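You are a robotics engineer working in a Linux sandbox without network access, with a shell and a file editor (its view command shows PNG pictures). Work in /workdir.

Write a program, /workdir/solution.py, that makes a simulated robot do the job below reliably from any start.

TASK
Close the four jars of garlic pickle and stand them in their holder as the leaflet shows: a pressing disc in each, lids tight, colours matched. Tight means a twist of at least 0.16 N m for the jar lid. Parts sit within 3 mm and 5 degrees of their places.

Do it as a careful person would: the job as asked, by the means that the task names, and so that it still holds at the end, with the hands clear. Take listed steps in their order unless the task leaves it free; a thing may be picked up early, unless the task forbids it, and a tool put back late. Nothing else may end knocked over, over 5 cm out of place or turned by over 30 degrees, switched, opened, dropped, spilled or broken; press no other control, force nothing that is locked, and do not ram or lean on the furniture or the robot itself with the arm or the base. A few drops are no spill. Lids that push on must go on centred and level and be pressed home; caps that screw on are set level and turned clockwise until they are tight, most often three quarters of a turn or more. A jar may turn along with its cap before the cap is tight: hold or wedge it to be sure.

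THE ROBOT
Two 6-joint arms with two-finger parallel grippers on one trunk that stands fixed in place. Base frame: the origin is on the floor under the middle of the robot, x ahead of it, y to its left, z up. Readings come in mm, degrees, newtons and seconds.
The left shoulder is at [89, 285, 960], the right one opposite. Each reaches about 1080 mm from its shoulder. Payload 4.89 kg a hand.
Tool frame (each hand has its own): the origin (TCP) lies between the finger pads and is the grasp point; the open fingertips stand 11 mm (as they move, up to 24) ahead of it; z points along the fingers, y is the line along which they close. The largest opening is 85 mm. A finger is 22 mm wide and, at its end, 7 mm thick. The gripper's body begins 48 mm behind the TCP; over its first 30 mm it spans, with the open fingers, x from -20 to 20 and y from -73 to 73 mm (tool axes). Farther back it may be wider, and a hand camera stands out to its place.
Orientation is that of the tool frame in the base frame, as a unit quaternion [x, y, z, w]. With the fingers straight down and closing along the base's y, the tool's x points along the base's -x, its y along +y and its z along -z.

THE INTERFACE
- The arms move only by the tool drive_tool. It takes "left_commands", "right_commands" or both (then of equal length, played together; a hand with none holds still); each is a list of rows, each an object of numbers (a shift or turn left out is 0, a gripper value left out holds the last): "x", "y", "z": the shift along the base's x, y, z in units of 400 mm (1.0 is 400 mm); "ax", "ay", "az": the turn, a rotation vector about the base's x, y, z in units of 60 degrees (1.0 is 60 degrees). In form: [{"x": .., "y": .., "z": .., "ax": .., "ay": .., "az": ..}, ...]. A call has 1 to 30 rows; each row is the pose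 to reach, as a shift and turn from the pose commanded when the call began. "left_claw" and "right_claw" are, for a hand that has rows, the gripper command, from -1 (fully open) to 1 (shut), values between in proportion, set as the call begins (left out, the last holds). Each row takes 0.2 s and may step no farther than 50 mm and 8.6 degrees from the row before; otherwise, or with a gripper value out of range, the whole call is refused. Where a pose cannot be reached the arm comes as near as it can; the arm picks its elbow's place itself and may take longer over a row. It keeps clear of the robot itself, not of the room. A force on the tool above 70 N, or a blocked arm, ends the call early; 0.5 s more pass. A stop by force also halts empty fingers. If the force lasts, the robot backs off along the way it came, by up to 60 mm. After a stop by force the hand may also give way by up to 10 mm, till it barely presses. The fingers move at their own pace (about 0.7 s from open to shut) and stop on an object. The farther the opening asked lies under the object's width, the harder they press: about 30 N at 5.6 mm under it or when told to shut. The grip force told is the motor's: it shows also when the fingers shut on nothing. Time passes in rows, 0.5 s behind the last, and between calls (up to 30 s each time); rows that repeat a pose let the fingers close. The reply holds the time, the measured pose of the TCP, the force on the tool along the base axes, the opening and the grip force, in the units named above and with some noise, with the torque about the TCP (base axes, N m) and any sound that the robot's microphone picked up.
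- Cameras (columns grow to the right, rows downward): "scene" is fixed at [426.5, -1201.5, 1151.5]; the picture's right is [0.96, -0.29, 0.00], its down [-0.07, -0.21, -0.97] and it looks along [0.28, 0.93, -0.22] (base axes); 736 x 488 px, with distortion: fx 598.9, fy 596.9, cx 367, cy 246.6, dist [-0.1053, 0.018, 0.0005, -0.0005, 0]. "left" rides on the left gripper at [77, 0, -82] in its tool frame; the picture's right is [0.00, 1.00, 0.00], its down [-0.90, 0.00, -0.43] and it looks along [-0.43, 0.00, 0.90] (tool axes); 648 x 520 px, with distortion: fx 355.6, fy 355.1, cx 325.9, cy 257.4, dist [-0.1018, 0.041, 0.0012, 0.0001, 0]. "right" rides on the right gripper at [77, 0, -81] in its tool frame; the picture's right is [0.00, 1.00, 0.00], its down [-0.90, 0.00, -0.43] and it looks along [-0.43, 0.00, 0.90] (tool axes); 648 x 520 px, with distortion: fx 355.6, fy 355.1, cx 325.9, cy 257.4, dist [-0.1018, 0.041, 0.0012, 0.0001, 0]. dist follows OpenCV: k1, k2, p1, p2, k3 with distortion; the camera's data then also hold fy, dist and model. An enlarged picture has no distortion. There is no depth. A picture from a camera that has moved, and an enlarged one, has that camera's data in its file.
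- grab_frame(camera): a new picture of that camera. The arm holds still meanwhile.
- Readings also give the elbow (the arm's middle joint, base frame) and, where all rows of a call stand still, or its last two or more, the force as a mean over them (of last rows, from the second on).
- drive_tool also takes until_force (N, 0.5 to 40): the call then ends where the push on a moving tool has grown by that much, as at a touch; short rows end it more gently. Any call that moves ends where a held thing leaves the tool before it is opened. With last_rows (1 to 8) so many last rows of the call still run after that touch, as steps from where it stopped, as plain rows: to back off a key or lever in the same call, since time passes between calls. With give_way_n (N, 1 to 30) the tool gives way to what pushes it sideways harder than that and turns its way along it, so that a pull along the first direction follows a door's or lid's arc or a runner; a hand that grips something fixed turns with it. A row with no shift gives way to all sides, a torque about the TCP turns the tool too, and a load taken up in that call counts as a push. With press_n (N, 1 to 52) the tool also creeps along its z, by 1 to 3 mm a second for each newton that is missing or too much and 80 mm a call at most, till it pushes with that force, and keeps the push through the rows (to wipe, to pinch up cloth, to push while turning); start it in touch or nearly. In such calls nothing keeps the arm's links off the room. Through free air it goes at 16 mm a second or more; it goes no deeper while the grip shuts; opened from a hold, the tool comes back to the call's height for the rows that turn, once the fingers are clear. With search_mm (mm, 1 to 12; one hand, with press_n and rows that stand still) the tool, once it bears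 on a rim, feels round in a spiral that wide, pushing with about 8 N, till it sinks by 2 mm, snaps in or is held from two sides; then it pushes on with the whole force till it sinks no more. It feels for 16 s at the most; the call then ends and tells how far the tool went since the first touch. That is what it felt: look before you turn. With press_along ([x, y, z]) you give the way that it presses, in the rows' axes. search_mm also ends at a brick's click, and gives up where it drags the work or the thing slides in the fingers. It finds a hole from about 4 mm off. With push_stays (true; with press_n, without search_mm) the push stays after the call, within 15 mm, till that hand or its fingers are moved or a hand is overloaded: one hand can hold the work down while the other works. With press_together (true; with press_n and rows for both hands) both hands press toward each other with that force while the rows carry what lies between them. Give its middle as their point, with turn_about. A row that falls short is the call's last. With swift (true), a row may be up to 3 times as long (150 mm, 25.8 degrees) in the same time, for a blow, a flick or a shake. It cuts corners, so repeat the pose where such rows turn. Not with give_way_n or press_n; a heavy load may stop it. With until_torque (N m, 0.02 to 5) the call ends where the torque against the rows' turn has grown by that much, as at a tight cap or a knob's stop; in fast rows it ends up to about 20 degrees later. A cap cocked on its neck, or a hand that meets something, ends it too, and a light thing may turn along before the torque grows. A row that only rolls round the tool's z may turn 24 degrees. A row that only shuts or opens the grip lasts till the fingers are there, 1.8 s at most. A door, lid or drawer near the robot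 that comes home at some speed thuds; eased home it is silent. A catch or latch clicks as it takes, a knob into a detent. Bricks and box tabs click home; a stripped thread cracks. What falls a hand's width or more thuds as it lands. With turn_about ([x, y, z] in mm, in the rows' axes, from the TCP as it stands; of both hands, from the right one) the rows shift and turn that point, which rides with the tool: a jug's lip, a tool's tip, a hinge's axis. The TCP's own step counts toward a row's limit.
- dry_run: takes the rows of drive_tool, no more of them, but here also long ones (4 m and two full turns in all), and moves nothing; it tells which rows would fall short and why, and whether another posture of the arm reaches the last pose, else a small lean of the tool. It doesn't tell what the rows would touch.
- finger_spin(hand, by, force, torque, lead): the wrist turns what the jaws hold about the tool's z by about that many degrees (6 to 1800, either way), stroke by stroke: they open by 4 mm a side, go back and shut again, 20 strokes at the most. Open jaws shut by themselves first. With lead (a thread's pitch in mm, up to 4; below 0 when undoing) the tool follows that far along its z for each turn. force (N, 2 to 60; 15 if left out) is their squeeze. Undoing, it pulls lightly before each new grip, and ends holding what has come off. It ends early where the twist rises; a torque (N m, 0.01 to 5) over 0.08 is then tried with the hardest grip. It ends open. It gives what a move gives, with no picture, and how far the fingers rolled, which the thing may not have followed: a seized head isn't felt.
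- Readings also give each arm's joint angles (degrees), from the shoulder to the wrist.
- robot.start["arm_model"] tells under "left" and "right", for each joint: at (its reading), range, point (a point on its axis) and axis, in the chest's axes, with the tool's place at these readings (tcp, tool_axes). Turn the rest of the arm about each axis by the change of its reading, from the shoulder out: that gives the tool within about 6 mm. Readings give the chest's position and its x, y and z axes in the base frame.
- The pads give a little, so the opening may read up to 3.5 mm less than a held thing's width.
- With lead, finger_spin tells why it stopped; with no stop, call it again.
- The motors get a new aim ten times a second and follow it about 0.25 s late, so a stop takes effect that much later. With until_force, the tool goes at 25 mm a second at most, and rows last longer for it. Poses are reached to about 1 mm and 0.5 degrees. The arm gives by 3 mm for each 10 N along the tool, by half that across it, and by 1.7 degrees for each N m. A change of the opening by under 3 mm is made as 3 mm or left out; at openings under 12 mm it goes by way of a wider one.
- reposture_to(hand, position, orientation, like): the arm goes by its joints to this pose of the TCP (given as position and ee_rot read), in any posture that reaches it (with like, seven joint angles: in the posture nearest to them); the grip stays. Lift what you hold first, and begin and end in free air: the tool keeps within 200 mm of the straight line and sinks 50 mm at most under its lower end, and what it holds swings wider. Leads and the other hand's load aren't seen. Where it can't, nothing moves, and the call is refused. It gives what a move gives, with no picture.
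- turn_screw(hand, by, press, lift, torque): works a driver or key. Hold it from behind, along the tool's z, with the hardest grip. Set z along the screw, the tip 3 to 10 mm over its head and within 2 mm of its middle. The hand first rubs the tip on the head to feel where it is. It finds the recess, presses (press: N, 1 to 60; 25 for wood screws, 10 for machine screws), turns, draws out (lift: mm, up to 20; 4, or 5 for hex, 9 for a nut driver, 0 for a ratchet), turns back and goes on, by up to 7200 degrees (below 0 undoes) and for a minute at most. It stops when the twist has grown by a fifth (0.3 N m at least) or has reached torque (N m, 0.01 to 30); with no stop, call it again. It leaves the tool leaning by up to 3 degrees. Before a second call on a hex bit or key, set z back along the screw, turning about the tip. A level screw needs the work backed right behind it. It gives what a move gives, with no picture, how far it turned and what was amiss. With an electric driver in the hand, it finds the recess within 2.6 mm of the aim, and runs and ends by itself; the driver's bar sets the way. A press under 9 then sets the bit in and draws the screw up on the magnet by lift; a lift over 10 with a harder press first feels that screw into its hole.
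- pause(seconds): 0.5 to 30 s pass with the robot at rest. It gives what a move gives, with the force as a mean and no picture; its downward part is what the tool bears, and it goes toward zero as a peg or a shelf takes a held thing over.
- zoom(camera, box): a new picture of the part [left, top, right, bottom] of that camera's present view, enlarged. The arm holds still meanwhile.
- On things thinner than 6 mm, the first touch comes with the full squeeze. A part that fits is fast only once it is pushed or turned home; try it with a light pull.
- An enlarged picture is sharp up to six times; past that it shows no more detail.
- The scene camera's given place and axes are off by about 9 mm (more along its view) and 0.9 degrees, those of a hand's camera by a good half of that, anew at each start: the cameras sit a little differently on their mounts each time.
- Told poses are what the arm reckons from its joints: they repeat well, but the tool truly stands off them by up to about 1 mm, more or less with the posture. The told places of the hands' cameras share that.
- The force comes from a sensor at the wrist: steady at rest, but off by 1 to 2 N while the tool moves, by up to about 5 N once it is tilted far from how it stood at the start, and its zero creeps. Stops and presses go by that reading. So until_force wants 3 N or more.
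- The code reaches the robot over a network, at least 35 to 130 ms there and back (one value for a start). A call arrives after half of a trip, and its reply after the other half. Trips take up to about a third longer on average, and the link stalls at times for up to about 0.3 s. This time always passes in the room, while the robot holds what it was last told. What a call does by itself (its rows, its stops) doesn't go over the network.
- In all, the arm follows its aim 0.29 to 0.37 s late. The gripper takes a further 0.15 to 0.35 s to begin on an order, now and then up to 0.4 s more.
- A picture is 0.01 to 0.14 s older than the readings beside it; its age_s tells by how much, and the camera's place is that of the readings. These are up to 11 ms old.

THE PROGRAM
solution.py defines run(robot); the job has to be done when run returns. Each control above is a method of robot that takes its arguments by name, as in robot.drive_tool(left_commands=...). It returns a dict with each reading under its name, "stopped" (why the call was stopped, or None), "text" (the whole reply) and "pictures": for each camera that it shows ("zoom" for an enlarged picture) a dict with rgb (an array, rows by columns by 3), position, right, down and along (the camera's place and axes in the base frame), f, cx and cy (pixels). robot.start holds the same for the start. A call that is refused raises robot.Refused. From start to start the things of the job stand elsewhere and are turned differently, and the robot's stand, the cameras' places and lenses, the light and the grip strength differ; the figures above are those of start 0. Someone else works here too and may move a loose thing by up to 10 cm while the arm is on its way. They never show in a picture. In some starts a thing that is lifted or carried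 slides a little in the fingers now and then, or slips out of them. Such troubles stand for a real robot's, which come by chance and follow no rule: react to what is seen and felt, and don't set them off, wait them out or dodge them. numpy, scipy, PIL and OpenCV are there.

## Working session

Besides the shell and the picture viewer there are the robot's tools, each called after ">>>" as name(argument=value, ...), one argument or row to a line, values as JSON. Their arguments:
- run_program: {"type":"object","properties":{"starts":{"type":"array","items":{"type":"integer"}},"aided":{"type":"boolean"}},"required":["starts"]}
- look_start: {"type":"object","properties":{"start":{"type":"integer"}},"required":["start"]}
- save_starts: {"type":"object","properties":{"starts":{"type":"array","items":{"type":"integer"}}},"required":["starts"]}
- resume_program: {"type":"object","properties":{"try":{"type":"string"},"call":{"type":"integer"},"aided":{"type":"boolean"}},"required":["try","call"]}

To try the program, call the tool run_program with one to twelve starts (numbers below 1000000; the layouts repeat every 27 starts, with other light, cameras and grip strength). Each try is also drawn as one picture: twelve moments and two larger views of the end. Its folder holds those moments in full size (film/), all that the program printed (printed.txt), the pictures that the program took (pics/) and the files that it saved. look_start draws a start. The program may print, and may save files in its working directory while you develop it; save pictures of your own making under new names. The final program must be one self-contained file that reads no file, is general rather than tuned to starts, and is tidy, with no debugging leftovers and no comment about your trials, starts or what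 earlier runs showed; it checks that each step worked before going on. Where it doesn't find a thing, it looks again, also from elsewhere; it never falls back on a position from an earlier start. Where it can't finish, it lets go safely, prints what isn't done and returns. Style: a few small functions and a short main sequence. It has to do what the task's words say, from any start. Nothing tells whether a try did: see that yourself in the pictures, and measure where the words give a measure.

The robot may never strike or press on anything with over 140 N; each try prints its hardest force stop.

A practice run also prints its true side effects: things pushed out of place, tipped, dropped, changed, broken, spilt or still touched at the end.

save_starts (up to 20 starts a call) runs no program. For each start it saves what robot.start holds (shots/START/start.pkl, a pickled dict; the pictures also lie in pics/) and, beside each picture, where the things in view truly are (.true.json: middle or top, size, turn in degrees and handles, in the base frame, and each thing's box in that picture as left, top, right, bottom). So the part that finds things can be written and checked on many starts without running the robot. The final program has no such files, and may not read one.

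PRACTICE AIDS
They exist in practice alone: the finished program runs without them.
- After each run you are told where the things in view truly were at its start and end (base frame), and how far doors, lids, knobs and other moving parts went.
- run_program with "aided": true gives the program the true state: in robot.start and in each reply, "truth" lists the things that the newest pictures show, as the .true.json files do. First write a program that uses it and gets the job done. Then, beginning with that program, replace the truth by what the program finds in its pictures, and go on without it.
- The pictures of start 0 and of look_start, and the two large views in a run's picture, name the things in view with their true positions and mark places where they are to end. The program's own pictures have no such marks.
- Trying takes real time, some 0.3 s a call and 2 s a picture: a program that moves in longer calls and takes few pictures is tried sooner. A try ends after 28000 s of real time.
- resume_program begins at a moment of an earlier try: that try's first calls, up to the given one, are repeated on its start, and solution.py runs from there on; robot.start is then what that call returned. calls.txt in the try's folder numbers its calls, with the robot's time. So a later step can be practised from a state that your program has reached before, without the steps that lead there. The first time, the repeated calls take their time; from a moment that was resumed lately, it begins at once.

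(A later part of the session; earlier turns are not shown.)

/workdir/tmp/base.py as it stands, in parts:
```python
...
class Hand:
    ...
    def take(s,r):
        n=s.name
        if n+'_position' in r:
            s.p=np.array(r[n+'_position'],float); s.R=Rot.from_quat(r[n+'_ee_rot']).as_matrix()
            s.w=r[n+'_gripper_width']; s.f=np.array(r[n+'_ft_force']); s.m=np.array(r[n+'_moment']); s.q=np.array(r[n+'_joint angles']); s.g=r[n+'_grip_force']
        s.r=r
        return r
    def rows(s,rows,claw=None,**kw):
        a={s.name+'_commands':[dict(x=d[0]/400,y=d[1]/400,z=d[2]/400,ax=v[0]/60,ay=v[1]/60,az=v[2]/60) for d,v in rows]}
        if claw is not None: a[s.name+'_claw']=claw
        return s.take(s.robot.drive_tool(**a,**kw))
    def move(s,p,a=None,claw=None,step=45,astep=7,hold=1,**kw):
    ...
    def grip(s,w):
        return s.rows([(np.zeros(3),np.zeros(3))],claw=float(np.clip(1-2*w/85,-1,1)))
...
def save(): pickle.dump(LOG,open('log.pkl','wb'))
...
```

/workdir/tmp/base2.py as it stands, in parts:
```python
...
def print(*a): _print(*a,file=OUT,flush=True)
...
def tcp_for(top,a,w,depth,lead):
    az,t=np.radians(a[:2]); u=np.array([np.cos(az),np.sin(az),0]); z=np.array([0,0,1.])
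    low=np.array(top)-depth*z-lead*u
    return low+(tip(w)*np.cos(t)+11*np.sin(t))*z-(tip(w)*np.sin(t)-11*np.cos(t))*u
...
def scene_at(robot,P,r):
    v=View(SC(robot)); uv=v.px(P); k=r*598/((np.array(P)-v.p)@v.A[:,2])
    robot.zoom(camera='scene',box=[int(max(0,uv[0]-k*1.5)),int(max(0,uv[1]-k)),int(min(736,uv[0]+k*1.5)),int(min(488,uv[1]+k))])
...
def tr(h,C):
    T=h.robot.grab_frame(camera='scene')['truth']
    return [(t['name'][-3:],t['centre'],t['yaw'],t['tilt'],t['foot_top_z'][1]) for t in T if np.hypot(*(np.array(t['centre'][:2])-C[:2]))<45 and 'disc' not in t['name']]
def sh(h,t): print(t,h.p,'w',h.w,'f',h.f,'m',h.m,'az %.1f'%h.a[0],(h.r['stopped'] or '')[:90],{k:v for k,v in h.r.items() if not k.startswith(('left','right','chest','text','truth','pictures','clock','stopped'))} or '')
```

>>> resume_program(
  try="008_start1",
  call=117,
  aided=true,
)

```text
start 1: the program ran to its end; ended at 285 s after 83 calls; force stops 0; side effects: none; picture: runs/011_start1/film.png
truly, at the start (base frame, mm): wooden jar holder middle [907.0, 49.0, 752.0], turned -102.0 degrees; pickle jar middle [750.0, -73.0, 779.0], turned -113.0 degrees; pressing disc middle [792.0, -355.0, 749.0], turned -107.0 degrees; pickle jar middle [775.0, 326.0, 779.0], turned -64.0 degrees; pressing disc middle [788.0, 415.0, 749.0], turned -70.0 degrees; pickle jar middle [767.0, 191.0, 779.0], turned -98.0 degrees; pressing disc middle [957.0, -341.0, 749.0], turned -91.0 degrees; pickle jar middle [795.0, -200.0, 779.0], turned -81.0 degrees; pressing disc middle [880.0, 457.0, 749.0], turned -110.0 degrees; jar lid middle [867.0, 281.0, 747.0], turned -92.0 degrees; jar lid middle [928.0, -262.0, 747.0], turned -90.0 degrees; jar lid middle [889.0, -188.0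, 747.0], turned -113.0 degrees; jar lid middle [951.0, 285.0, 747.0], turned -84.0 degrees
truly, at the end (base frame, mm): wooden jar holder middle [908.0, 48.0, 752.0], turned -102.0 degrees; pickle jar middle [750.0, -73.0, 779.0], turned -113.0 degrees; pressing disc middle [792.0, -355.0, 749.0], turned -107.0 degrees; pickle jar middle [775.0, 326.0, 779.0], turned -64.0 degrees; pressing disc middle [908.0, 10.0, 815.0], turned -130.0 degrees; pickle jar middle [908.0, 11.0, 785.0], turned -149.0 degrees; pressing disc middle [957.0, -341.0, 749.0], turned -91.0 degrees; pickle jar middle [795.0, -200.0, 779.0], turned -81.0 degrees; pressing disc middle [880.0, 457.0, 749.0], turned -110.0 degrees; jar lid middle [908.0, 11.0, 822.0], turned -110.0 degrees; jar lid middle [928.0, -262.0, 747.0], turned -90.0 degrees; jar lid middle [889.0, -188.0, 747.0], turned -113.0 degrees; jar lid middle [951.0, 285.0, 747.0], turned -84.0 degrees; leaflet middle [1139.0, 134.0, 873.0], turned -79.0 degrees
```

```bash
cd /workdir; R=$(ls -d runs/* | tail -1); echo $R; cat $R/out.txt
```

```text
runs/011_start1
start [903.3  15.1 839.5] w 50.1 f [-0.5 -0.2 -0.7] m [-0.02 -0.07 -0.01] az -30.0  
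[907.46  12.7  827.53]
44 50.1 18.9
40 50.1 29.5
36 50.1 30.2
30 50.1 29.9
20 50.1 29.6
5 50.1 30.2
free [903.3  15.1 839.5] w 50.1 f [-0.4  0.  -0.7] m [-0.07 -0.08 -0.04] az -30.0  
35 7 g 30.6 T 0.04 jar -111.0 lid -73.0 rel 38.0 [904.8  14.9 827.6] w 49.7 f [-3.7  3.  31.4] m [-0.14  0.    0.  ] az -36.8  
35 13 g 30.3 T 0.27 jar -117.0 lid -79.0 rel 38.0 [905.1  15.7 827.3] w 49.7 f [-3.8  1.2 34.1] m [-0.08  0.19  0.22] az -43.5  
35 21 g 31.1 T 0.18 jar -124.0 lid -86.0 rel 38.0 [905.4  15.7 827.2] w 49.7 f [-1.3  0.9 35.5] m [-0.09  0.2   0.14] az -50.6  
35 27 g 30.8 T 0.28 jar -130.0 lid -93.0 rel 37.0 [905.9  16.2 827.2] w 49.7 f [-2.4  1.4 35.1] m [-0.06  0.06  0.23] az -57.5  
35 35 g 30.8 T 0.25 jar -137.0 lid -100.0 rel 37.0 [906.6  16.6 827. ] w 49.7 f [-3.4  0.1 35.9] m [-0.09  0.11  0.2 ] az -64.7  
35 42 g 30.9 T 0.24 jar -144.0 lid -107.0 rel 37.0 [907.6  16.9 826.9] w 49.7 f [-3.4  1.2 34.6] m [-0.06  0.04  0.19] az -71.5  
35 49 g 31.1 T 0.27 jar -151.0 lid -114.0 rel 37.0 [908.   17.1 826.9] w 50.1 f [-2.4  2.1 35.9] m [0.09 0.3  0.22] az -78.6  
[('der', [908.0, 48.0, 752.0], -102.0, 0, 764.0), ('jar', [909.0, 11.0, 785.0], -151.0, 0, 825.0), ('lid', [909.0, 11.0, 822.0], -114.0, 0, 829.0)]
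paused [908.   17.  826.9] w 50.1 f [-2.1  1.9 35.9] m [0.11 0.27 0.06] az -78.6  
relief [908.1  16.8 827.1] w 49.7 f [ 1.3 -0.7  7.4] m [ 0.04 -0.43  0.06] az -78.6  
open [908.   16.8 827.2] w 59.1 f [-0.9 -1.  -0.6] m [ 0.1  -0.11  0.05] az -78.6  
up [906.   16.6 826.4] w 59.1 f [ 0.  -1.3 -1.1] m [0.11 0.01 0.  ] az -78.6  
grip [903.2  14.8 839.9] w 49.7 f [-1.   0.4 -0.5] m [-0.1  -0.13 -0.06] az -30.0  
free [903.2  14.8 839.9] w 49.7 f [-1.   0.1 -0.6] m [-0.1  -0.12 -0.04] az -30.0  
35 56 g 30.9 T 0.00 jar -151.0 lid -116.0 rel 35.0 [904.5  14.9 828.1] w 49.1 f [-2.7  0.7 29.5] m [-0.21 -0.13 -0.04] az -37.1  
35 62 g 30.9 T 0.23 jar -156.0 lid -123.0 rel 33.0 [904.9  16.1 827.8] w 49.1 f [-5.1  1.8 34.5] m [-0.1  -0.13  0.18] az -43.8  
35 69 g 30.5 T 0.31 jar -163.0 lid -130.0 rel 33.0 [905.4  16.5 827.7] w 49.1 f [-6.6  1.2 36.3] m [-0.01  0.01  0.25] az -50.8  
35 76 g 30.5 T 0.24 jar -170.0 lid -137.0 rel 33.0 [905.8  16.7 827.8] w 49.1 f [-2.2  0.9 35. ] m [-0.05  0.07  0.19] az -57.9  
35 83 g 31.0 T 0.27 jar -177.0 lid -144.0 rel 33.0 [906.6  17.2 827.5] w 49.1 f [-3.   0.3 34.2] m [-0.12  0.05  0.22] az -64.7  
35 90 g 31.5 T 0.24 jar 177.0 lid -151.0 rel 32.0 [907.4  17.3 827.6] w 49.1 f [-2.8  0.5 35.1] m [-0.11  0.02  0.19] az -71.7  
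35 97 g 30.6 T 0.31 jar 170.0 lid -158.0 rel 32.0 [908.2  17.8 827.7] w 49.1 f [-3.5  2.1 35.1] m [0.02 0.22 0.25] az -78.6  
[('der', [908.0, 48.0, 752.0], -102.0, 0, 764.0), ('jar', [910.0, 11.0, 785.0], 170.0, 0, 825.0), ('lid', [910.0, 11.0, 822.0], -158.0, 0, 829.0)]
paused [908.2  17.8 827.7] w 49.1 f [-3.2  1.6 35.3] m [0.06 0.17 0.11] az -78.6  
relief [908.4  17.5 827.8] w 49.1 f [ 1.7 -1.5  6.8] m [ 0.07 -0.37  0.09] az -78.6  
open [908.2  17.5 827.9] w 59.1 f [-0.8 -1.5 -0.5] m [ 0.16 -0.08  0.06] az -78.6  
up [906.4  17.5 827.6] w 59.1 f [ 0.  -1.3 -1.4] m [0.08 0.01 0.01] az -78.6  
grip [907.   18.6 840.1] w 49.1 f [ 0.2 -1.4 -0.2] m [ 0.13 -0.04  0.02] az -78.0  
free [907.   18.6 840.1] w 49.1 f [ 0.2 -1.3  0.1] m [ 0.14 -0.01  0.02] az -78.0  
35 90 g 31.1 T -0.02 jar 170.0 lid -152.0 rel 38.0 [907.   18.  827.3] w 49.1 f [-3.7  0.  28. ] m [-0.13  0.17 -0.02] az -71.3  
35 84 g 30.1 T -0.22 jar 176.0 lid -145.0 rel 39.0 [906.5  18.  827.2] w 49.1 f [-4.8  0.  34.8] m [-0.04  0.31 -0.23] az -64.9  
35 77 g 30.6 T -0.28 jar -177.0 lid -138.0 rel 39.0 [905.4  17.2 827.2] w 49.1 f [-4.3 -0.2 36. ] m [ 0.07  0.18 -0.28] az -57.7  
35 70 g 31.0 T -0.30 jar -170.0 lid -131.0 rel 39.0 [904.9  17.  827.1] w 49.1 f [-7.  -0.6 34.3] m [-0.07  0.08 -0.31] az -50.8  
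35 63 g 30.8 T -0.34 jar -163.0 lid -125.0 rel 38.0 [904.3  16.3 827. ] w 49.1 f [-6.7 -0.3 35.2] m [-0.12  0.18 -0.35] az -44.0  
35 56 g 30.6 T -0.34 jar -156.0 lid -117.0 rel 39.0 [903.5  15.2 827.1] w 49.1 f [-7.  -0.6 34.8] m [-0.09  0.13 -0.34] az -36.7  
35 49 g 30.8 T -0.27 jar -149.0 lid -110.0 rel 39.0 [903.1  14.8 827.1] w 49.1 f [-7.3 -2.1 35.2] m [-0.03  0.07 -0.27] az -29.6  
[('der', [908.0, 48.0, 752.0], -102.0, 0, 764.0), ('jar', [910.0, 11.0, 785.0], -149.0, 0, 825.0), ('lid', [910.0, 11.0, 822.0], -110.0, 0, 829.0)]
paused [903.2  14.8 827.1] w 49.1 f [-6.7 -1.6 35.3] m [-0.06  0.13 -0.15] az -29.6  
relief [903.6  14.7 827.3] w 49.1 f [-2.5 -1.7  9.2] m [-0.11 -0.21 -0.07] az -29.6  
open [903.5  14.9 827.2] w 59.5 f [-0.7  0.3 -0.3] m [-0.07 -0.08 -0.03] az -29.6  
up [903.8  16.  826.2] w 59.5 f [-0.7  0.3 -0.6] m [-0.07 -0.09 -0.04] az -29.6  
grip [906.3  17.8 839.5] w 49.7 f [ 0.8 -0.5 -0.3] m [ 0.02 -0.03  0.01] az -78.0  
```

```bash
cd /workdir; cat >> tmp/base2.py <<'E'
def swing(h,C,axis,deg,step=1,hold=1,**kw):
    n=int(np.ceil(abs(deg)/step)); rows=[]; axis=np.array(axis,float)
    for k in list(range(1,n+1))+[n]*hold:
        t=axis*deg*k/n; r=Rot.from_rotvec(t,degrees=True).as_matrix()
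        rows.append((r@(h.p-C)+C-h.p,t))
    R0=h.R; h.rows(rows,**kw)
    return Rot.from_matrix(h.R@R0.T).as_rotvec(degrees=True)@axis
def rel(h,C):
    T=tr(h,C); return f'jar {T[-2][1]} {T[-2][2]} tilt {T[-2][3]} rel {(T[-1][2]-T[-2][2]+180)%360-180} holder {T[0][1][:2]} {T[0][2]} {T[0][3]}'
E
cat > tmp/e8.py <<'E'
def run(robot):
  try:
    h=Hand(robot,'left',[-30,25,180]); 
    h.take(robot.pause(seconds=1)); sh(h,'start'); m0=h.m.copy(); f0=h.f.copy()
    C=h.p-tcp_for([0,0,0],h.a,50,11.5,6); print(C); tot=0; g0=h.p.copy()
    B=C-73*Z; u=np.array([np.cos(np.radians(-50)),np.sin(np.radians(-50)),0]); t=0
    for k in range(8):
        t+=swing(h,B,u,1,step=.5,hold=3)
        M=h.m-m0+np.cross((h.p-B)/1000,h.f-f0)
        print(f'lean {t:.1f} M {M@u:.2f} f',h.f-f0,h.p,h.w,rel(h,C))
        if abs(M@u)>.45: break
    scene_at(robot,C-30*Z,70)
    ax=Rot.from_rotvec(u*t,degrees=True).apply(Z)
    for k in range(9):
        tot+=swing(h,B,-ax,6,step=1.5,hold=0)
        M=h.m-m0+np.cross((h.p-B)/1000,h.f-f0)
        print(f'twist {tot:.1f} T {M@ax:.2f} M {M@u:.2f} f',h.f-f0,h.p,h.w,rel(h,C))
    swing(h,B,-u,t); sh(h,'back'); print(rel(h,C))
    h.grip(60); h.move(h.p+50*Z); print(rel(h,C))
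  finally: save()
E
cat tmp/vis.py tmp/base.py tmp/base2.py tmp/e8.py > solution.py
```

```text
(no output)
```

>>> resume_program(
  try="008_start1",
  call=117,
  aided=true,
)

```text
start 1: the program crashed; ended at 211 s after 41 calls; force stops 0; side effects: none; picture: runs/012_start1/film.png
truly, at the start (base frame, mm): wooden jar holder middle [907.0, 49.0, 752.0], turned -102.0 degrees; pickle jar middle [750.0, -73.0, 779.0], turned -113.0 degrees; pressing disc middle [792.0, -355.0, 749.0], turned -107.0 degrees; pickle jar middle [775.0, 326.0, 779.0], turned -64.0 degrees; pressing disc middle [788.0, 415.0, 749.0], turned -70.0 degrees; pickle jar middle [767.0, 191.0, 779.0], turned -98.0 degrees; pressing disc middle [957.0, -341.0, 749.0], turned -91.0 degrees; pickle jar middle [795.0, -200.0, 779.0], turned -81.0 degrees; pressing disc middle [880.0, 457.0, 749.0], turned -110.0 degrees; jar lid middle [867.0, 281.0, 747.0], turned -92.0 degrees; jar lid middle [928.0, -262.0, 747.0], turned -90.0 degrees; jar lid middle [889.0, -188.0, 747.0], turned -113.0 degrees; jar lid middle [951.0, 285.0, 747.0], turned -84.0 degrees
truly, at the end (base frame, mm): wooden jar holder middle [907.0, 48.0, 752.0], turned -102.0 degrees; pickle jar middle [750.0, -73.0, 779.0], turned -113.0 degrees; pressing disc middle [792.0, -355.0, 749.0], turned -107.0 degrees; pickle jar middle [775.0, 326.0, 779.0], turned -64.0 degrees; pressing disc middle [908.0, 10.0, 815.0], turned -116.0 degrees; pickle jar middle [908.0, 10.0, 785.0], turned -134.0 degrees; pressing disc middle [957.0, -341.0, 749.0], turned -91.0 degrees; pickle jar middle [795.0, -200.0, 779.0], turned -81.0 degrees; jar lid middle [908.0, 10.0, 822.0], turned -121.0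 degrees; jar lid middle [928.0, -262.0, 747.0], turned -90.0 degrees; jar lid middle [889.0, -188.0, 747.0], turned -113.0 degrees; jar lid middle [951.0, 285.0, 747.0], turned -84.0 degrees; leaflet middle [1139.0, 134.0, 873.0], turned -79.0 degrees
Traceback (most recent call last):
  File "solution.py", line 189, in run
    h.grip(60); h.move(h.p+50*Z); print(rel(h,C))
                ~~~~~~^^^^^^^^^^
  File "solution.py", line 78, in move
    r=s.rows(rows,claw,**kw)
  File "solution.py", line 67, in rows
    return s.take(s.robot.drive_tool(**a,**kw))
                  ~~~~~~~~~~~~~~~~~~^^^^^^^^^^
Refused: row 1 steps farther than a row can; nothing moved
```

```bash
cd /workdir; R=$(ls -d runs/* | tail -1); echo $R; cat $R/out.txt
```

```text
runs/012_start1
start [903.3  15.1 839.5] w 50.1 f [-0.5 -0.2 -0.7] m [-0.02 -0.07 -0.01] az -30.0  
[907.46  12.7  827.53]
lean 1.2 M -0.23 f [0.9 1.4 0.6] [902.1  13.4 839.7] 50.1 jar [909.0, 11.0, 786.0] -111.0 tilt 1 rel 44.0 holder [908.0, 49.0] -102.0 0
lean 1.9 M -0.24 f [1.3 0.6 2.7] [901.1  12.7 840.1] 50.1 jar [909.0, 10.0, 786.0] -111.0 tilt 2 rel 44.0 holder [908.0, 49.0] -102.0 0
lean 3.0 M -0.19 f [0.6 0.7 4.1] [899.4  11.3 840.6] 50.1 jar [908.0, 10.0, 787.0] -111.0 tilt 3 rel 44.0 holder [908.0, 49.0] -102.0 0
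lean 3.9 M -0.22 f [ 0.2 -0.2  3.5] [898.5  11.1 840.7] 50.1 jar [907.0, 10.0, 787.0] -111.0 tilt 4 rel 44.0 holder [908.0, 49.0] -102.0 0
lean 5.1 M -0.40 f [0.5 1.4 5.5] [897.3  10.1 840.8] 50.1 jar [907.0, 9.0, 787.0] -111.0 tilt 5 rel 44.0 holder [908.0, 49.0] -102.0 0
lean 6.0 M -0.37 f [0.4 1.3 5.5] [896.2   8.9 841.1] 50.1 jar [907.0, 9.0, 787.0] -111.0 tilt 6 rel 44.0 holder [908.0, 49.0] -102.0 0
lean 7.1 M -0.28 f [0.7 1.  6. ] [895.1   8.1 841.2] 50.1 jar [906.0, 9.0, 788.0] -111.0 tilt 7 rel 44.0 holder [908.0, 49.0] -102.0 0
lean 8.2 M -0.37 f [0.6 2.5 6.5] [894.1   6.7 841.3] 50.1 jar [906.0, 9.0, 788.0] -110.0 tilt 8 rel 43.0 holder [908.0, 48.0] -102.0 0
twist 6.1 T 0.01 M -0.31 f [2.  0.7 6.2] [894.1   7.9 841.5] 50.1 jar [906.0, 9.0, 788.0] -110.0 tilt 8 rel 37.0 holder [908.0, 48.0] -102.0 0
twist 11.9 T 0.03 M -0.22 f [1.  1.4 5.3] [894.8   8.3 841.3] 50.1 jar [906.0, 9.0, 788.0] -111.0 tilt 8 rel 32.0 holder [908.0, 48.0] -102.0 0
twist 17.6 T 0.15 M -0.33 f [2.2 1.2 6.6] [895.    8.5 841.4] 50.1 jar [906.0, 9.0, 788.0] -111.0 tilt 8 rel 27.0 holder [908.0, 48.0] -102.0 0
twist 23.7 T 0.17 M -0.27 f [0.9 2.6 6.5] [895.5   9.  841.6] 50.1 jar [906.0, 8.0, 788.0] -112.0 tilt 8 rel 22.0 holder [908.0, 48.0] -102.0 0
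twist 29.7 T 0.15 M -0.17 f [0.7 1.5 6.3] [896.2   9.1 841.5] 50.1 jar [905.0, 8.0, 788.0] -114.0 tilt 8 rel 17.0 holder [908.0, 48.0] -102.0 0
twist 36.0 T 0.16 M -0.13 f [1.8 0.  6.1] [896.3   9.4 841.6] 50.1 jar [905.0, 8.0, 788.0] -118.0 tilt 8 rel 15.0 holder [908.0, 48.0] -102.0 0
twist 41.8 T 0.15 M -0.15 f [0.2 2.1 6. ] [897.2   9.4 841.8] 50.1 jar [905.0, 8.0, 788.0] -124.0 tilt 8 rel 15.0 holder [908.0, 48.0] -102.0 0
twist 47.5 T 0.26 M -0.03 f [0.1 0.4 6.5] [897.8   9.5 841.8] 50.1 jar [905.0, 8.0, 788.0] -129.0 tilt 8 rel 15.0 holder [907.0, 48.0] -102.0 0
twist 53.8 T 0.24 M -0.02 f [0.4 1.  5.9] [897.8   9.3 841.9] 50.1 jar [905.0, 8.0, 788.0] -134.0 tilt 9 rel 13.0 holder [907.0, 48.0] -102.0 0
back [907.3  16.6 839.5] w 50.1 f [-1.  -1.1 -0.9] m [ 0.13 -0.24  0.1 ] az -30.0  
jar [908.0, 10.0, 786.0] -134.0 tilt 1 rel 13.0 holder [907.0, 48.0] -102.0 0
```

```bash
cd /workdir; ls; ls tmp runs; cat tmp/vis.py tmp/base.py
```

```text
pics
runs
shots
solution.py
start0
tmp
runs:
003_start4
004_start1
005_start1
005_start22
005_start4
005_start6
006_start1
007_start1
008_start1
009_start1
010_start1
011_start1
012_start1

tmp:
ba1.py
base.py
base2.py
e1.py
e2.py
e3.py
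e4.py
e5.py
e6.py
e7.py
e8.py
kin.py
m.png
m2.png
m_left.png
m_right.png
m_scene.png
mont.py
vis.py
import numpy as np, cv2, pickle
from scipy.spatial.transform import Rotation as Rot
from scipy.optimize import least_squares
from scipy.ndimage import map_coordinates, gaussian_filter1d
np.set_printoptions(precision=2,suppress=True,linewidth=200)
class View:
    def __init__(s,c,fix=np.zeros(6)):
        s.c=c; s.rgb=c['rgb']; s.A0=np.array([c['right'],c['down'],c['along']],float).T; s.p0=np.array(c['position'],float)
        s.A0=Rot.from_matrix(s.A0).as_matrix()
        s.f=np.array([c['f'],c.get('fy',c['f'])]); s.o=np.array([c['cx'],c['cy']]); s.k=np.array(c.get('dist',np.zeros(5)),float)
        s.set(fix)
    def set(s,fix):
        s.A=s.A0@Rot.from_rotvec(fix[3:],degrees=True).as_matrix(); s.p=s.p0+s.A0@fix[:3]; return s
    def px(s,P):
        q=(np.asarray(P,float)-s.p)@s.A; x=q[...,0]/q[...,2]; y=q[...,1]/q[...,2]
        r=x*x+y*y; k=s.k; g=1+k[0]*r+k[1]*r*r
        return np.stack([x*g+2*k[2]*x*y+k[3]*(r+2*x*x),y*g+k[2]*(r+2*y*y)+2*k[3]*x*y],-1)*s.f+s.o
    def ray(s,uv):
        uv=np.asarray(uv,float)
        K=np.array([[s.f[0],0,s.o[0]],[0,s.f[1],s.o[1]],[0,0,1]])
        n=cv2.undistortPointsIter(uv.reshape(-1,1,2),K,s.k,None,None,(3,30,1e-9)).reshape(uv.shape)
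        return np.concatenate([n,np.ones(n.shape[:-1]+(1,))],-1)@s.A.T
    def on(s,uv,z):
        d=s.ray(uv); return s.p+d*((z-s.p[2])/d[...,2])[...,None]
    def sample(s,P):
        uv=s.px(P).astype(np.float32)
        return cv2.remap(s.rgb.astype(np.float32),uv[...,0],uv[...,1],cv2.INTER_LINEAR,borderValue=(np.nan,)*3)
    def ortho(s,c,half,res):
        g=np.arange(-half,half+1e-6,res); X,Y=np.meshgrid(g,g,indexing='ij')
        return s.sample(np.stack([c[0]-X,c[1]-Y,np.full(X.shape,c[2])],-1))
def edge_pts(v,c,r,span,n=72,sign=1):
    a=np.arange(n)*2*np.pi/n; u=np.stack([np.cos(a),np.sin(a),0*a],-1); t=np.arange(-span,span+.01,.1)
    P=np.array(c)+u[:,None]*(r+t)[None,:,None]
    I=v.sample(P).sum(-1)
    G=sign*gaussian_filter1d(I,3,axis=1,order=1)
    ok=np.isfinite(G).all(1); k=np.nan_to_num(G).argmax(1); ok&=(k>0)&(k<len(t)-1)
    return v.px(P[np.arange(n),k])[ok]
def fit_circle(v,c,r,spans=(6,3,1.5),sign=1,free=True):
    c=np.array(c,float)
    for sp in spans:
        uv=edge_pts(v,c,r,sp,sign=sign)
        if len(uv)<40: return None
        P=v.on(uv,c[2])
        f=lambda x: np.hypot(*(P[:,:2]-x[:2]).T)-x[2]
        x=least_squares(f,[*c[:2],r],loss='cauchy',f_scale=.3).x; c[:2]=x[:2]; r=x[2]
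    e=f(x); return c,r,uv[np.abs(e)<.6],np.median(np.abs(e))
import pickle, time
import numpy as np
from scipy.spatial.transform import Rotation as Rot
np.set_printoptions(precision=2,suppress=True,linewidth=200)
def ori(az,tilt,roll=0):
    return Rot.from_euler('ZYZ',[az,-tilt,roll],degrees=True).as_matrix()@np.diag([-1.,1,-1])
LOG=[]
class Hand:
    def __init__(s,robot,name,a=None):
        s.robot=robot; s.name=name; s.take(robot.start); s.a=np.array([0.,0,0] if a is None else a,float)
    def take(s,r):
        n=s.name
        if n+'_position' in r:
            s.p=np.array(r[n+'_position'],float); s.R=Rot.from_quat(r[n+'_ee_rot']).as_matrix()
            s.w=r[n+'_gripper_width']; s.f=np.array(r[n+'_ft_force']); s.m=np.array(r[n+'_moment']); s.q=np.array(r[n+'_joint angles']); s.g=r[n+'_grip_force']
        s.r=r
        return r
    def rows(s,rows,claw=None,**kw):
        a={s.name+'_commands':[dict(x=d[0]/400,y=d[1]/400,z=d[2]/400,ax=v[0]/60,ay=v[1]/60,az=v[2]/60) for d,v in rows]}
        if claw is not None: a[s.name+'_claw']=claw
        return s.take(s.robot.drive_tool(**a,**kw))
    def move(s,p,a=None,claw=None,step=45,astep=7,hold=1,**kw):
        a=s.a if a is None else np.array(a,float)
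        p=np.array(p,float); p0=s.p.copy(); a0=s.a.copy()
        Rs=Rot.from_matrix([ori(*(a0+(a-a0)*t)) for t in np.linspace(0,1,21)])
        ang=np.degrees((Rs[1:]*Rs[:-1].inv()).magnitude()).max()*20
        n=int(max(1,np.ceil(np.linalg.norm(p-p0)/step),np.ceil(ang/astep)))
        path=[(p0+(p-p0)*k/n,a0+(a-a0)*k/n) for k in range(1,n+1)]+[(p,a)]*hold
        m=22 if ang>60 else 30
        for i in range(0,len(path),m):
            rows=[(P-s.p,Rot.from_matrix(ori(*A)@s.R.T).as_rotvec(degrees=True)) for P,A in path[i:i+m]]
            r=s.rows(rows,claw,**kw)
            if r['stopped']: break
        s.a=a.copy()
        return r
    def grip(s,w):
        return s.rows([(np.zeros(3),np.zeros(3))],claw=float(np.clip(1-2*w/85,-1,1)))
    def show(s,t=''):
        print(t,s.name,'t',s.r.get('clock'),'p',s.p,'w',s.w,'g',s.g,'f',s.f,'m',s.m,'q',s.q[[3,6]],'stop',s.r['stopped'],{k:v for k,v in s.r.items() if not k.startswith(('left','right','chest','text','truth','pictures','clock','stopped'))})
    def pic(s,tag='',box=None):
        r=s.robot.grab_frame(camera=s.name) if box is None else s.robot.zoom(camera=s.name,box=[int(b) for b in box])
        c=r['pictures'][s.name if box is None else 'zoom']
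        LOG.append(dict(tag=tag,hand=s.name,p=s.p.copy(),R=s.R.copy(),a=s.a.copy(),w=s.w,q=s.q,cam=c,truth=r.get('truth')))
        return r
    def aim(s,T,a,dist,up=10):
        R=ori(*a); t=np.radians(25.5-up)
        return np.array(T)-R@(np.array([77,0,-81.5])+dist*np.array([-np.sin(t),0,np.cos(t)]))
def save(): pickle.dump(LOG,open('log.pkl','wb'))
def things(r,name): return [t for t in r['truth'] if name in t['name']]
```

```bash
cd /workdir; cat tmp/base2.py tmp/kin.py; cat tmp/e8.py
```

```text
OUT=open('out.txt','w')
_print=print
def print(*a): _print(*a,file=OUT,flush=True)
def wells(x,pitch=72,z=764):
    a=np.radians(x[2]); return np.array([[x[0]+(k-1.5)*pitch*np.cos(a),x[1]+(k-1.5)*pitch*np.sin(a),z] for k in range(4)])
def well_obs(v,x0):
    obs=[]
    for k,W in enumerate(wells(x0)):
        g=np.arange(-12,12.1,1); X,Y=np.meshgrid(g,g,indexing='ij'); an=np.arange(36)*np.pi/18; u=np.stack([np.cos(an),np.sin(an),0*an],-1)
        C=(W+np.stack([X,Y,0*X],-1)).reshape(-1,1,3)
        sc=np.nan_to_num(np.clip(v.sample(C+u*28.5).sum(-1)-v.sample(C+u*25.5).sum(-1),-20,30)).mean(1)
        if sc.max()<15: continue
        r=fit_circle(v,C[sc.argmax(),0],26.7,(2.5,1.5))
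        if r is None or len(r[2])<55: continue
        obs.append((v,k,r[2]))
    return obs
def holder0(truth):
    hd=[t for t in truth if 'holder' in t['name']][0]
    a=np.radians(hd['yaw']); return np.array([hd['centre'][0]-8*np.sin(a),hd['centre'][1]+8*np.cos(a),hd['yaw']])
def solve(views,x0):
    obs=[o for v in views for o in well_obs(v,x0)]
    def res(x):
        W=wells(x[6:9])
        return np.concatenate([np.hypot(*(v.set(x[:6]).on(uv,764)-W[k])[:,:2].T)-x[9] for v,k,uv in obs])
    s=least_squares(res,np.r_[np.zeros(6),x0,26.7],loss='soft_l1',f_scale=.3)
    print('calib',len(obs),s.x,res(s.x).std())
    return s.x[:6],s.x[6:9]
def calibrate(h,s,truth):
    x0=holder0(truth); m=np.array([s,1,s]); V=[]
    for a,d in [((-15,15,-70),250),((-15,20,80),250),((-45,25,180),250)]:
        a=m*a
        h.move(h.aim([x0[0],x0[1]+s*35,764],a,d),a); h.pic('c'); V.append(View(LOG[-1]['cam']))
    h.fix,h.holder=solve(V,x0)
def tip(w): return 11+(np.sqrt(57.15**2-(w/2-4.9)**2)-43)*.93
def tcp_for(top,a,w,depth,lead):
    az,t=np.radians(a[:2]); u=np.array([np.cos(az),np.sin(az),0]); z=np.array([0,0,1.])
    low=np.array(top)-depth*z-lead*u
    return low+(tip(w)*np.cos(t)+11*np.sin(t))*z-(tip(w)*np.sin(t)-11*np.cos(t))*u
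def zoom_at(h,P,r,tag):
    c=dict(h.robot.start['pictures'][h.name]); 
    c.update(position=h.p+h.R@[77,0,-81.5],right=h.R@[0,1,0],down=h.R@[-.9026,0,-.4305],along=h.R@[-.4305,0,.9026])
    v=View(c,getattr(h,'fix',np.zeros(6))); uv=v.px(P); k=r*355/((np.array(P)-v.p)@v.A[:,2])
    h.pic(tag,[max(0,uv[0]-k*1.25),max(0,uv[1]-k),min(648,uv[0]+k*1.25),min(520,uv[1]+k)]); LOG[-1]['fix']=getattr(h,'fix',None)
def scene_at(robot,P,r):
    v=View(SC(robot)); uv=v.px(P); k=r*598/((np.array(P)-v.p)@v.A[:,2])
    robot.zoom(camera='scene',box=[int(max(0,uv[0]-k*1.5)),int(max(0,uv[1]-k)),int(min(736,uv[0]+k*1.5)),int(min(488,uv[1]+k))])
def near(truth,name,xy):
    return np.array(min([t for t in truth if name in t['name']],key=lambda t:np.hypot(*(np.array(t['centre'][:2])-xy)))['centre'])
Z=np.array([0,0,1.])
_sc={}
def SC(robot):
    if not _sc: _sc.update(robot.start['pictures']['scene'] if 'scene' in robot.start.get('pictures',{}) else robot.grab_frame(camera='scene')['pictures']['scene'])
    return _sc
def orbit(h,C,daz,step=5,hold=1,dz=0,**kw):
    n=int(np.ceil(abs(daz)/step)); rows=[]
    for k in list(range(1,n+1))+[n]*hold:
        t=daz*k/n; r=Rot.from_euler('z',t,degrees=True).as_matrix()
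        rows.append((r@(h.p-C)+C-h.p+dz*k/n*Z,np.array([0,0,t])))
    R0=h.R
    r=h.rows(rows,**kw)
    h.a[0]+=Rot.from_matrix(h.R@R0.T).as_rotvec(degrees=True)[2]
    return r
def tr(h,C):
    T=h.robot.grab_frame(camera='scene')['truth']
    return [(t['name'][-3:],t['centre'],t['yaw'],t['tilt'],t['foot_top_z'][1]) for t in T if np.hypot(*(np.array(t['centre'][:2])-C[:2]))<45 and 'disc' not in t['name']]
def sh(h,t): print(t,h.p,'w',h.w,'f',h.f,'m',h.m,'az %.1f'%h.a[0],(h.r['stopped'] or '')[:90],{k:v for k,v in h.r.items() if not k.startswith(('left','right','chest','text','truth','pictures','clock','stopped'))} or '')
def swing(h,C,axis,deg,step=1,hold=1,**kw):
    n=int(np.ceil(abs(deg)/step)); rows=[]; axis=np.array(axis,float)
    for k in list(range(1,n+1))+[n]*hold:
        t=axis*deg*k/n; r=Rot.from_rotvec(t,degrees=True).as_matrix()
        rows.append((r@(h.p-C)+C-h.p,t))
    R0=h.R; h.rows(rows,**kw)
    return Rot.from_matrix(h.R@R0.T).as_rotvec(degrees=True)@axis
def rel(h,C):
    T=tr(h,C); return f'jar {T[-2][1]} {T[-2][2]} tilt {T[-2][3]} rel {(T[-1][2]-T[-2][2]+180)%360-180} holder {T[0][1][:2]} {T[0][2]} {T[0][3]}'
import numpy as np, pickle, json
from scipy.spatial.transform import Rotation as Rot
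from scipy.optimize import least_squares
def load(i):
    s=pickle.load(open(f'/workdir/shots/{i}/start.pkl','rb'))
    T={}
    for c in ['scene','left','right']:
        for t in json.load(open(f'/workdir/shots/{i}/pics/000_{c}.true.json'))['things']:
            T[(t['name'],tuple(t['centre']))]=t
    return s,list(T.values())
class Arm:
    def __init__(s,st,hand):
        m=st['arm_model'][hand]; idx=[0,1,3,4,5,6]
        s.at=np.array(m['at'])[idx]; s.rng=np.array(m['range'])[idx]
        s.pt=np.array(m['point'])[idx]+st['chest position']; s.ax=np.array(m['axis'])[idx]
        s.ax/=np.linalg.norm(s.ax,axis=1)[:,None]
        s.tcp=np.array(m['tcp'])+st['chest position']; s.R=np.array(m['tool_axes']).T
    def fk(s,q):
        R=np.eye(3); t=np.zeros(3); P=[];A=[]
        for a,p,d in zip(s.ax,s.pt,np.radians(q-s.at)):
            P.append(R@p+t); A.append(R@a)
            r=Rot.from_rotvec(a*d).as_matrix()
            t=t+R@(p-r@p); R=R@r
        return R@s.tcp+t, R@s.R, np.array(P), np.array(A)
    def ik(s,p,R,q0=None):
        q=(s.at if q0 is None else q0).copy()
        for it in range(80):
            P,Q,pts,ax=s.fk(q)
            e=np.r_[p-P,200*Rot.from_matrix(R@Q.T).as_rotvec()]
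            if np.abs(e).max()<.05: return q
            J=np.vstack([np.cross(ax,P-pts).T,200*ax.T])
            d=np.degrees(np.linalg.solve(J.T@J+25*np.eye(6),J.T@e))
            q+=d*min(1,15/np.abs(d).max()); q[2]=max(q[2],2)
        return None
def ori(az,tilt,far):
    # fingers lean toward azimuth az by tilt; camera on far/upper side if far
    R=np.diag([1.,-1,-1]) if far else np.diag([-1.,1,-1])
    return (Rot.from_euler('z',az,degrees=True)*Rot.from_euler('y',-tilt,degrees=True)).as_matrix()@R
def run(robot):
  try:
    h=Hand(robot,'left',[-30,25,180]); 
    h.take(robot.pause(seconds=1)); sh(h,'start'); m0=h.m.copy(); f0=h.f.copy()
    C=h.p-tcp_for([0,0,0],h.a,50,11.5,6); print(C); tot=0; g0=h.p.copy()
    B=C-73*Z; u=np.array([np.cos(np.radians(-50)),np.sin(np.radians(-50)),0]); t=0
    for k in range(8):
        t+=swing(h,B,u,1,step=.5,hold=3)
        M=h.m-m0+np.cross((h.p-B)/1000,h.f-f0)
        print(f'lean {t:.1f} M {M@u:.2f} f',h.f-f0,h.p,h.w,rel(h,C))
        if abs(M@u)>.45: break
    scene_at(robot,C-30*Z,70)
    ax=Rot.from_rotvec(u*t,degrees=True).apply(Z)
    for k in range(9):
        tot+=swing(h,B,-ax,6,step=1.5,hold=0)
        M=h.m-m0+np.cross((h.p-B)/1000,h.f-f0)
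        print(f'twist {tot:.1f} T {M@ax:.2f} M {M@u:.2f} f',h.f-f0,h.p,h.w,rel(h,C))
    swing(h,B,-u,t); sh(h,'back'); print(rel(h,C))
    h.grip(60); h.move(h.p+50*Z); print(rel(h,C))
  finally: save()
```

View /workdir/start0/pics/000_scene.png

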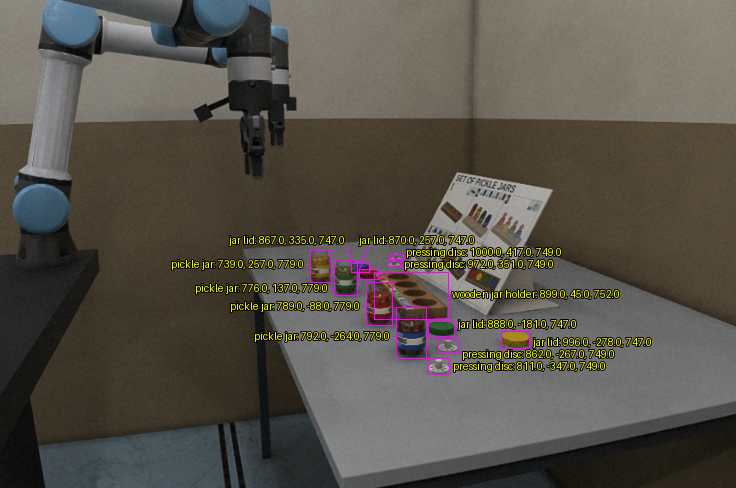

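```bash
cd /workdir; cat shots/0/pics/000_scene.true.json | head -c 3500; echo; ls runs/006_start1 runs/006_start1/pics | head -60; cat tmp/e4.py
```

```text
{"time_s": 0.0, "things": [{"name": "wooden jar holder", "centre": [899.0, 45.0, 752.0], "size": [300.0, 92.0, 24.0], "yaw": -94.0, "tilt": 0, "foot_top_z": [740.0, 764.0], "box": [374, 272, 448, 319]}, {"name": "pickle jar", "centre": [789.0, -88.0, 779.0], "size": [52.0, 52.0, 79.0], "yaw": -95.0, "tilt": 0, "foot_top_z": [740.0, 819.0], "box": [366, 282, 392, 325]}, {"name": "pressing disc", "centre": [811.0, -347.0, 749.0], "size": [35.0, 35.0, 18.0], "yaw": -118.0, "tilt": 0, "foot_top_z": [740.0, 758.0], "box": [428, 358, 449, 374]}, {"name": "pickle jar", "centre": [739.0, 257.0, 779.0], "size": [52.0, 52.0, 79.0], "yaw": -74.0, "tilt": 0, "foot_top_z": [740.0, 819.0], "box": [310, 250, 331, 282]}, {"name": "pressing disc", "centre": [972.0, 351.0, 749.0], "size": [35.0, 35.0, 18.0], "yaw": -110.0, "tilt": 0, "foot_top_z": [740.0, 758.0], "box": [388, 259, 400, 267]}, {"name": "pickle jar", "centre": [776.0, 137.0, 779.0], "size": [52.0, 52.0, 79.0], "yaw": -104.0, "tilt": 0, "foot_top_z": [740.0, 819.0], "box": [334, 260, 357, 295]}, {"name": "pressing disc", "centre": [862.0, -267.0, 749.0], "size": [35.0, 35.0, 18.0], "yaw": -116.0, "tilt": 0, "foot_top_z": [740.0, 758.0], "box": [438, 339, 458, 352]}, {"name": "pickle jar", "centre": [792.0, -264.0, 779.0], "size": [52.0, 52.0, 79.0], "yaw": -93.0, "tilt": 0, "foot_top_z": [740.0, 819.0], "box": [396, 307, 426, 358]}, {"name": "pressing disc", "centre": [1000.0, 417.0, 749.0], "size": [35.0, 35.0, 18.0], "yaw": -121.0, "tilt": 0, "foot_top_z": [740.0, 758.0], "box": [390, 254, 402, 261]}, {"name": "jar lid", "centre": [870.0, 257.0, 747.0], "size": [50.0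, 50.0, 14.0], "yaw": -84.0, "tilt": 0, "foot_top_z": [740.0, 753.0], "box": [359, 269, 378, 279]}, {"name": "jar lid", "centre": [996.0, -278.0, 747.0], "size": [50.0, 50.0, 14.0], "yaw": -76.0, "tilt": 0, "foot_top_z": [740.0, 753.0], "box": [501, 331, 529, 348]}, {"name": "jar lid", "centre": [888.0, -181.0, 747.0], "size": [50.0, 50.0, 14.0], "yaw": -98.0, "tilt": 0, "foot_top_z": [740.0, 753.0], "box": [428, 321, 454, 336]}, {"name": "jar lid", "centre": [867.0, 335.0, 747.0], "size": [50.0, 50.0, 14.0], "yaw": -103.0, "tilt": 0, "foot_top_z": [740.0, 753.0], "box": [351, 263, 369, 272]}]}
runs/006_start1:
calls.txt
film
film.png
log.pkl
out.txt
pics
printed.txt
solution.py

runs/006_start1/pics:
000_left.json
000_left.png
000_right.json
000_right.png
000_scene.json
000_scene.png
004_left.json
004_left.png
008_left.json
008_left.png
010_left.json
010_left.png
013_zoom.json
013_zoom.png
017_zoom.json
017_zoom.png
020_zoom.json
020_zoom.png
023_left.json
023_left.png
026_left.json
026_left.png
027_zoom.json
027_zoom.png
031_zoom.json
031_zoom.png
034_zoom.json
034_zoom.png
038_zoom.json
038_zoom.png
043_zoom.json
043_zoom.png
045_zoom.json
045_zoom.png
049_zoom.json
049_zoom.png
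051_zoom.json
051_zoom.png
052_zoom.json
052_zoom.png
057_zoom.json
057_zoom.png
061_zoom.json
061_zoom.png
066_zoom.json
066_zoom.png
068_zoom.json
068_zoom.png
072_zoom.json
def run(robot):
  try:
    h=Hand(robot,'left',[-30,25,180]); 
    h.take(robot.pause(seconds=.5)); sh(h,'start')
    C=h.p-tcp_for([0,0,0],h.a,50,11.5,6); print(C)
    g0=h.p.copy(); tot=0
    for s in range(9):
        for k in range(2):
            a0=h.a[0]
            r=orbit(h,C,-24,hold=4,press_n=6 if s<6 else 25,press_along=[0,0,-1],until_torque=.35); tot+=a0-h.a[0]
            sh(h,f'{s} {tot:.0f}')
        print(tr(h,C))
        z=h.p[2]
        h.grip(59); sh(h,'open'); h.take(robot.pause(seconds=.5)); sh(h,'pause'); h.move(np.r_[g0[:2],z],[-30,25,180]); sh(h,'back');  h.move(np.r_[g0[:2],z]); h.grip(0); sh(h,'grip')
    h.grip(62); h.move(h.p+50*Z)
  finally: save()
```

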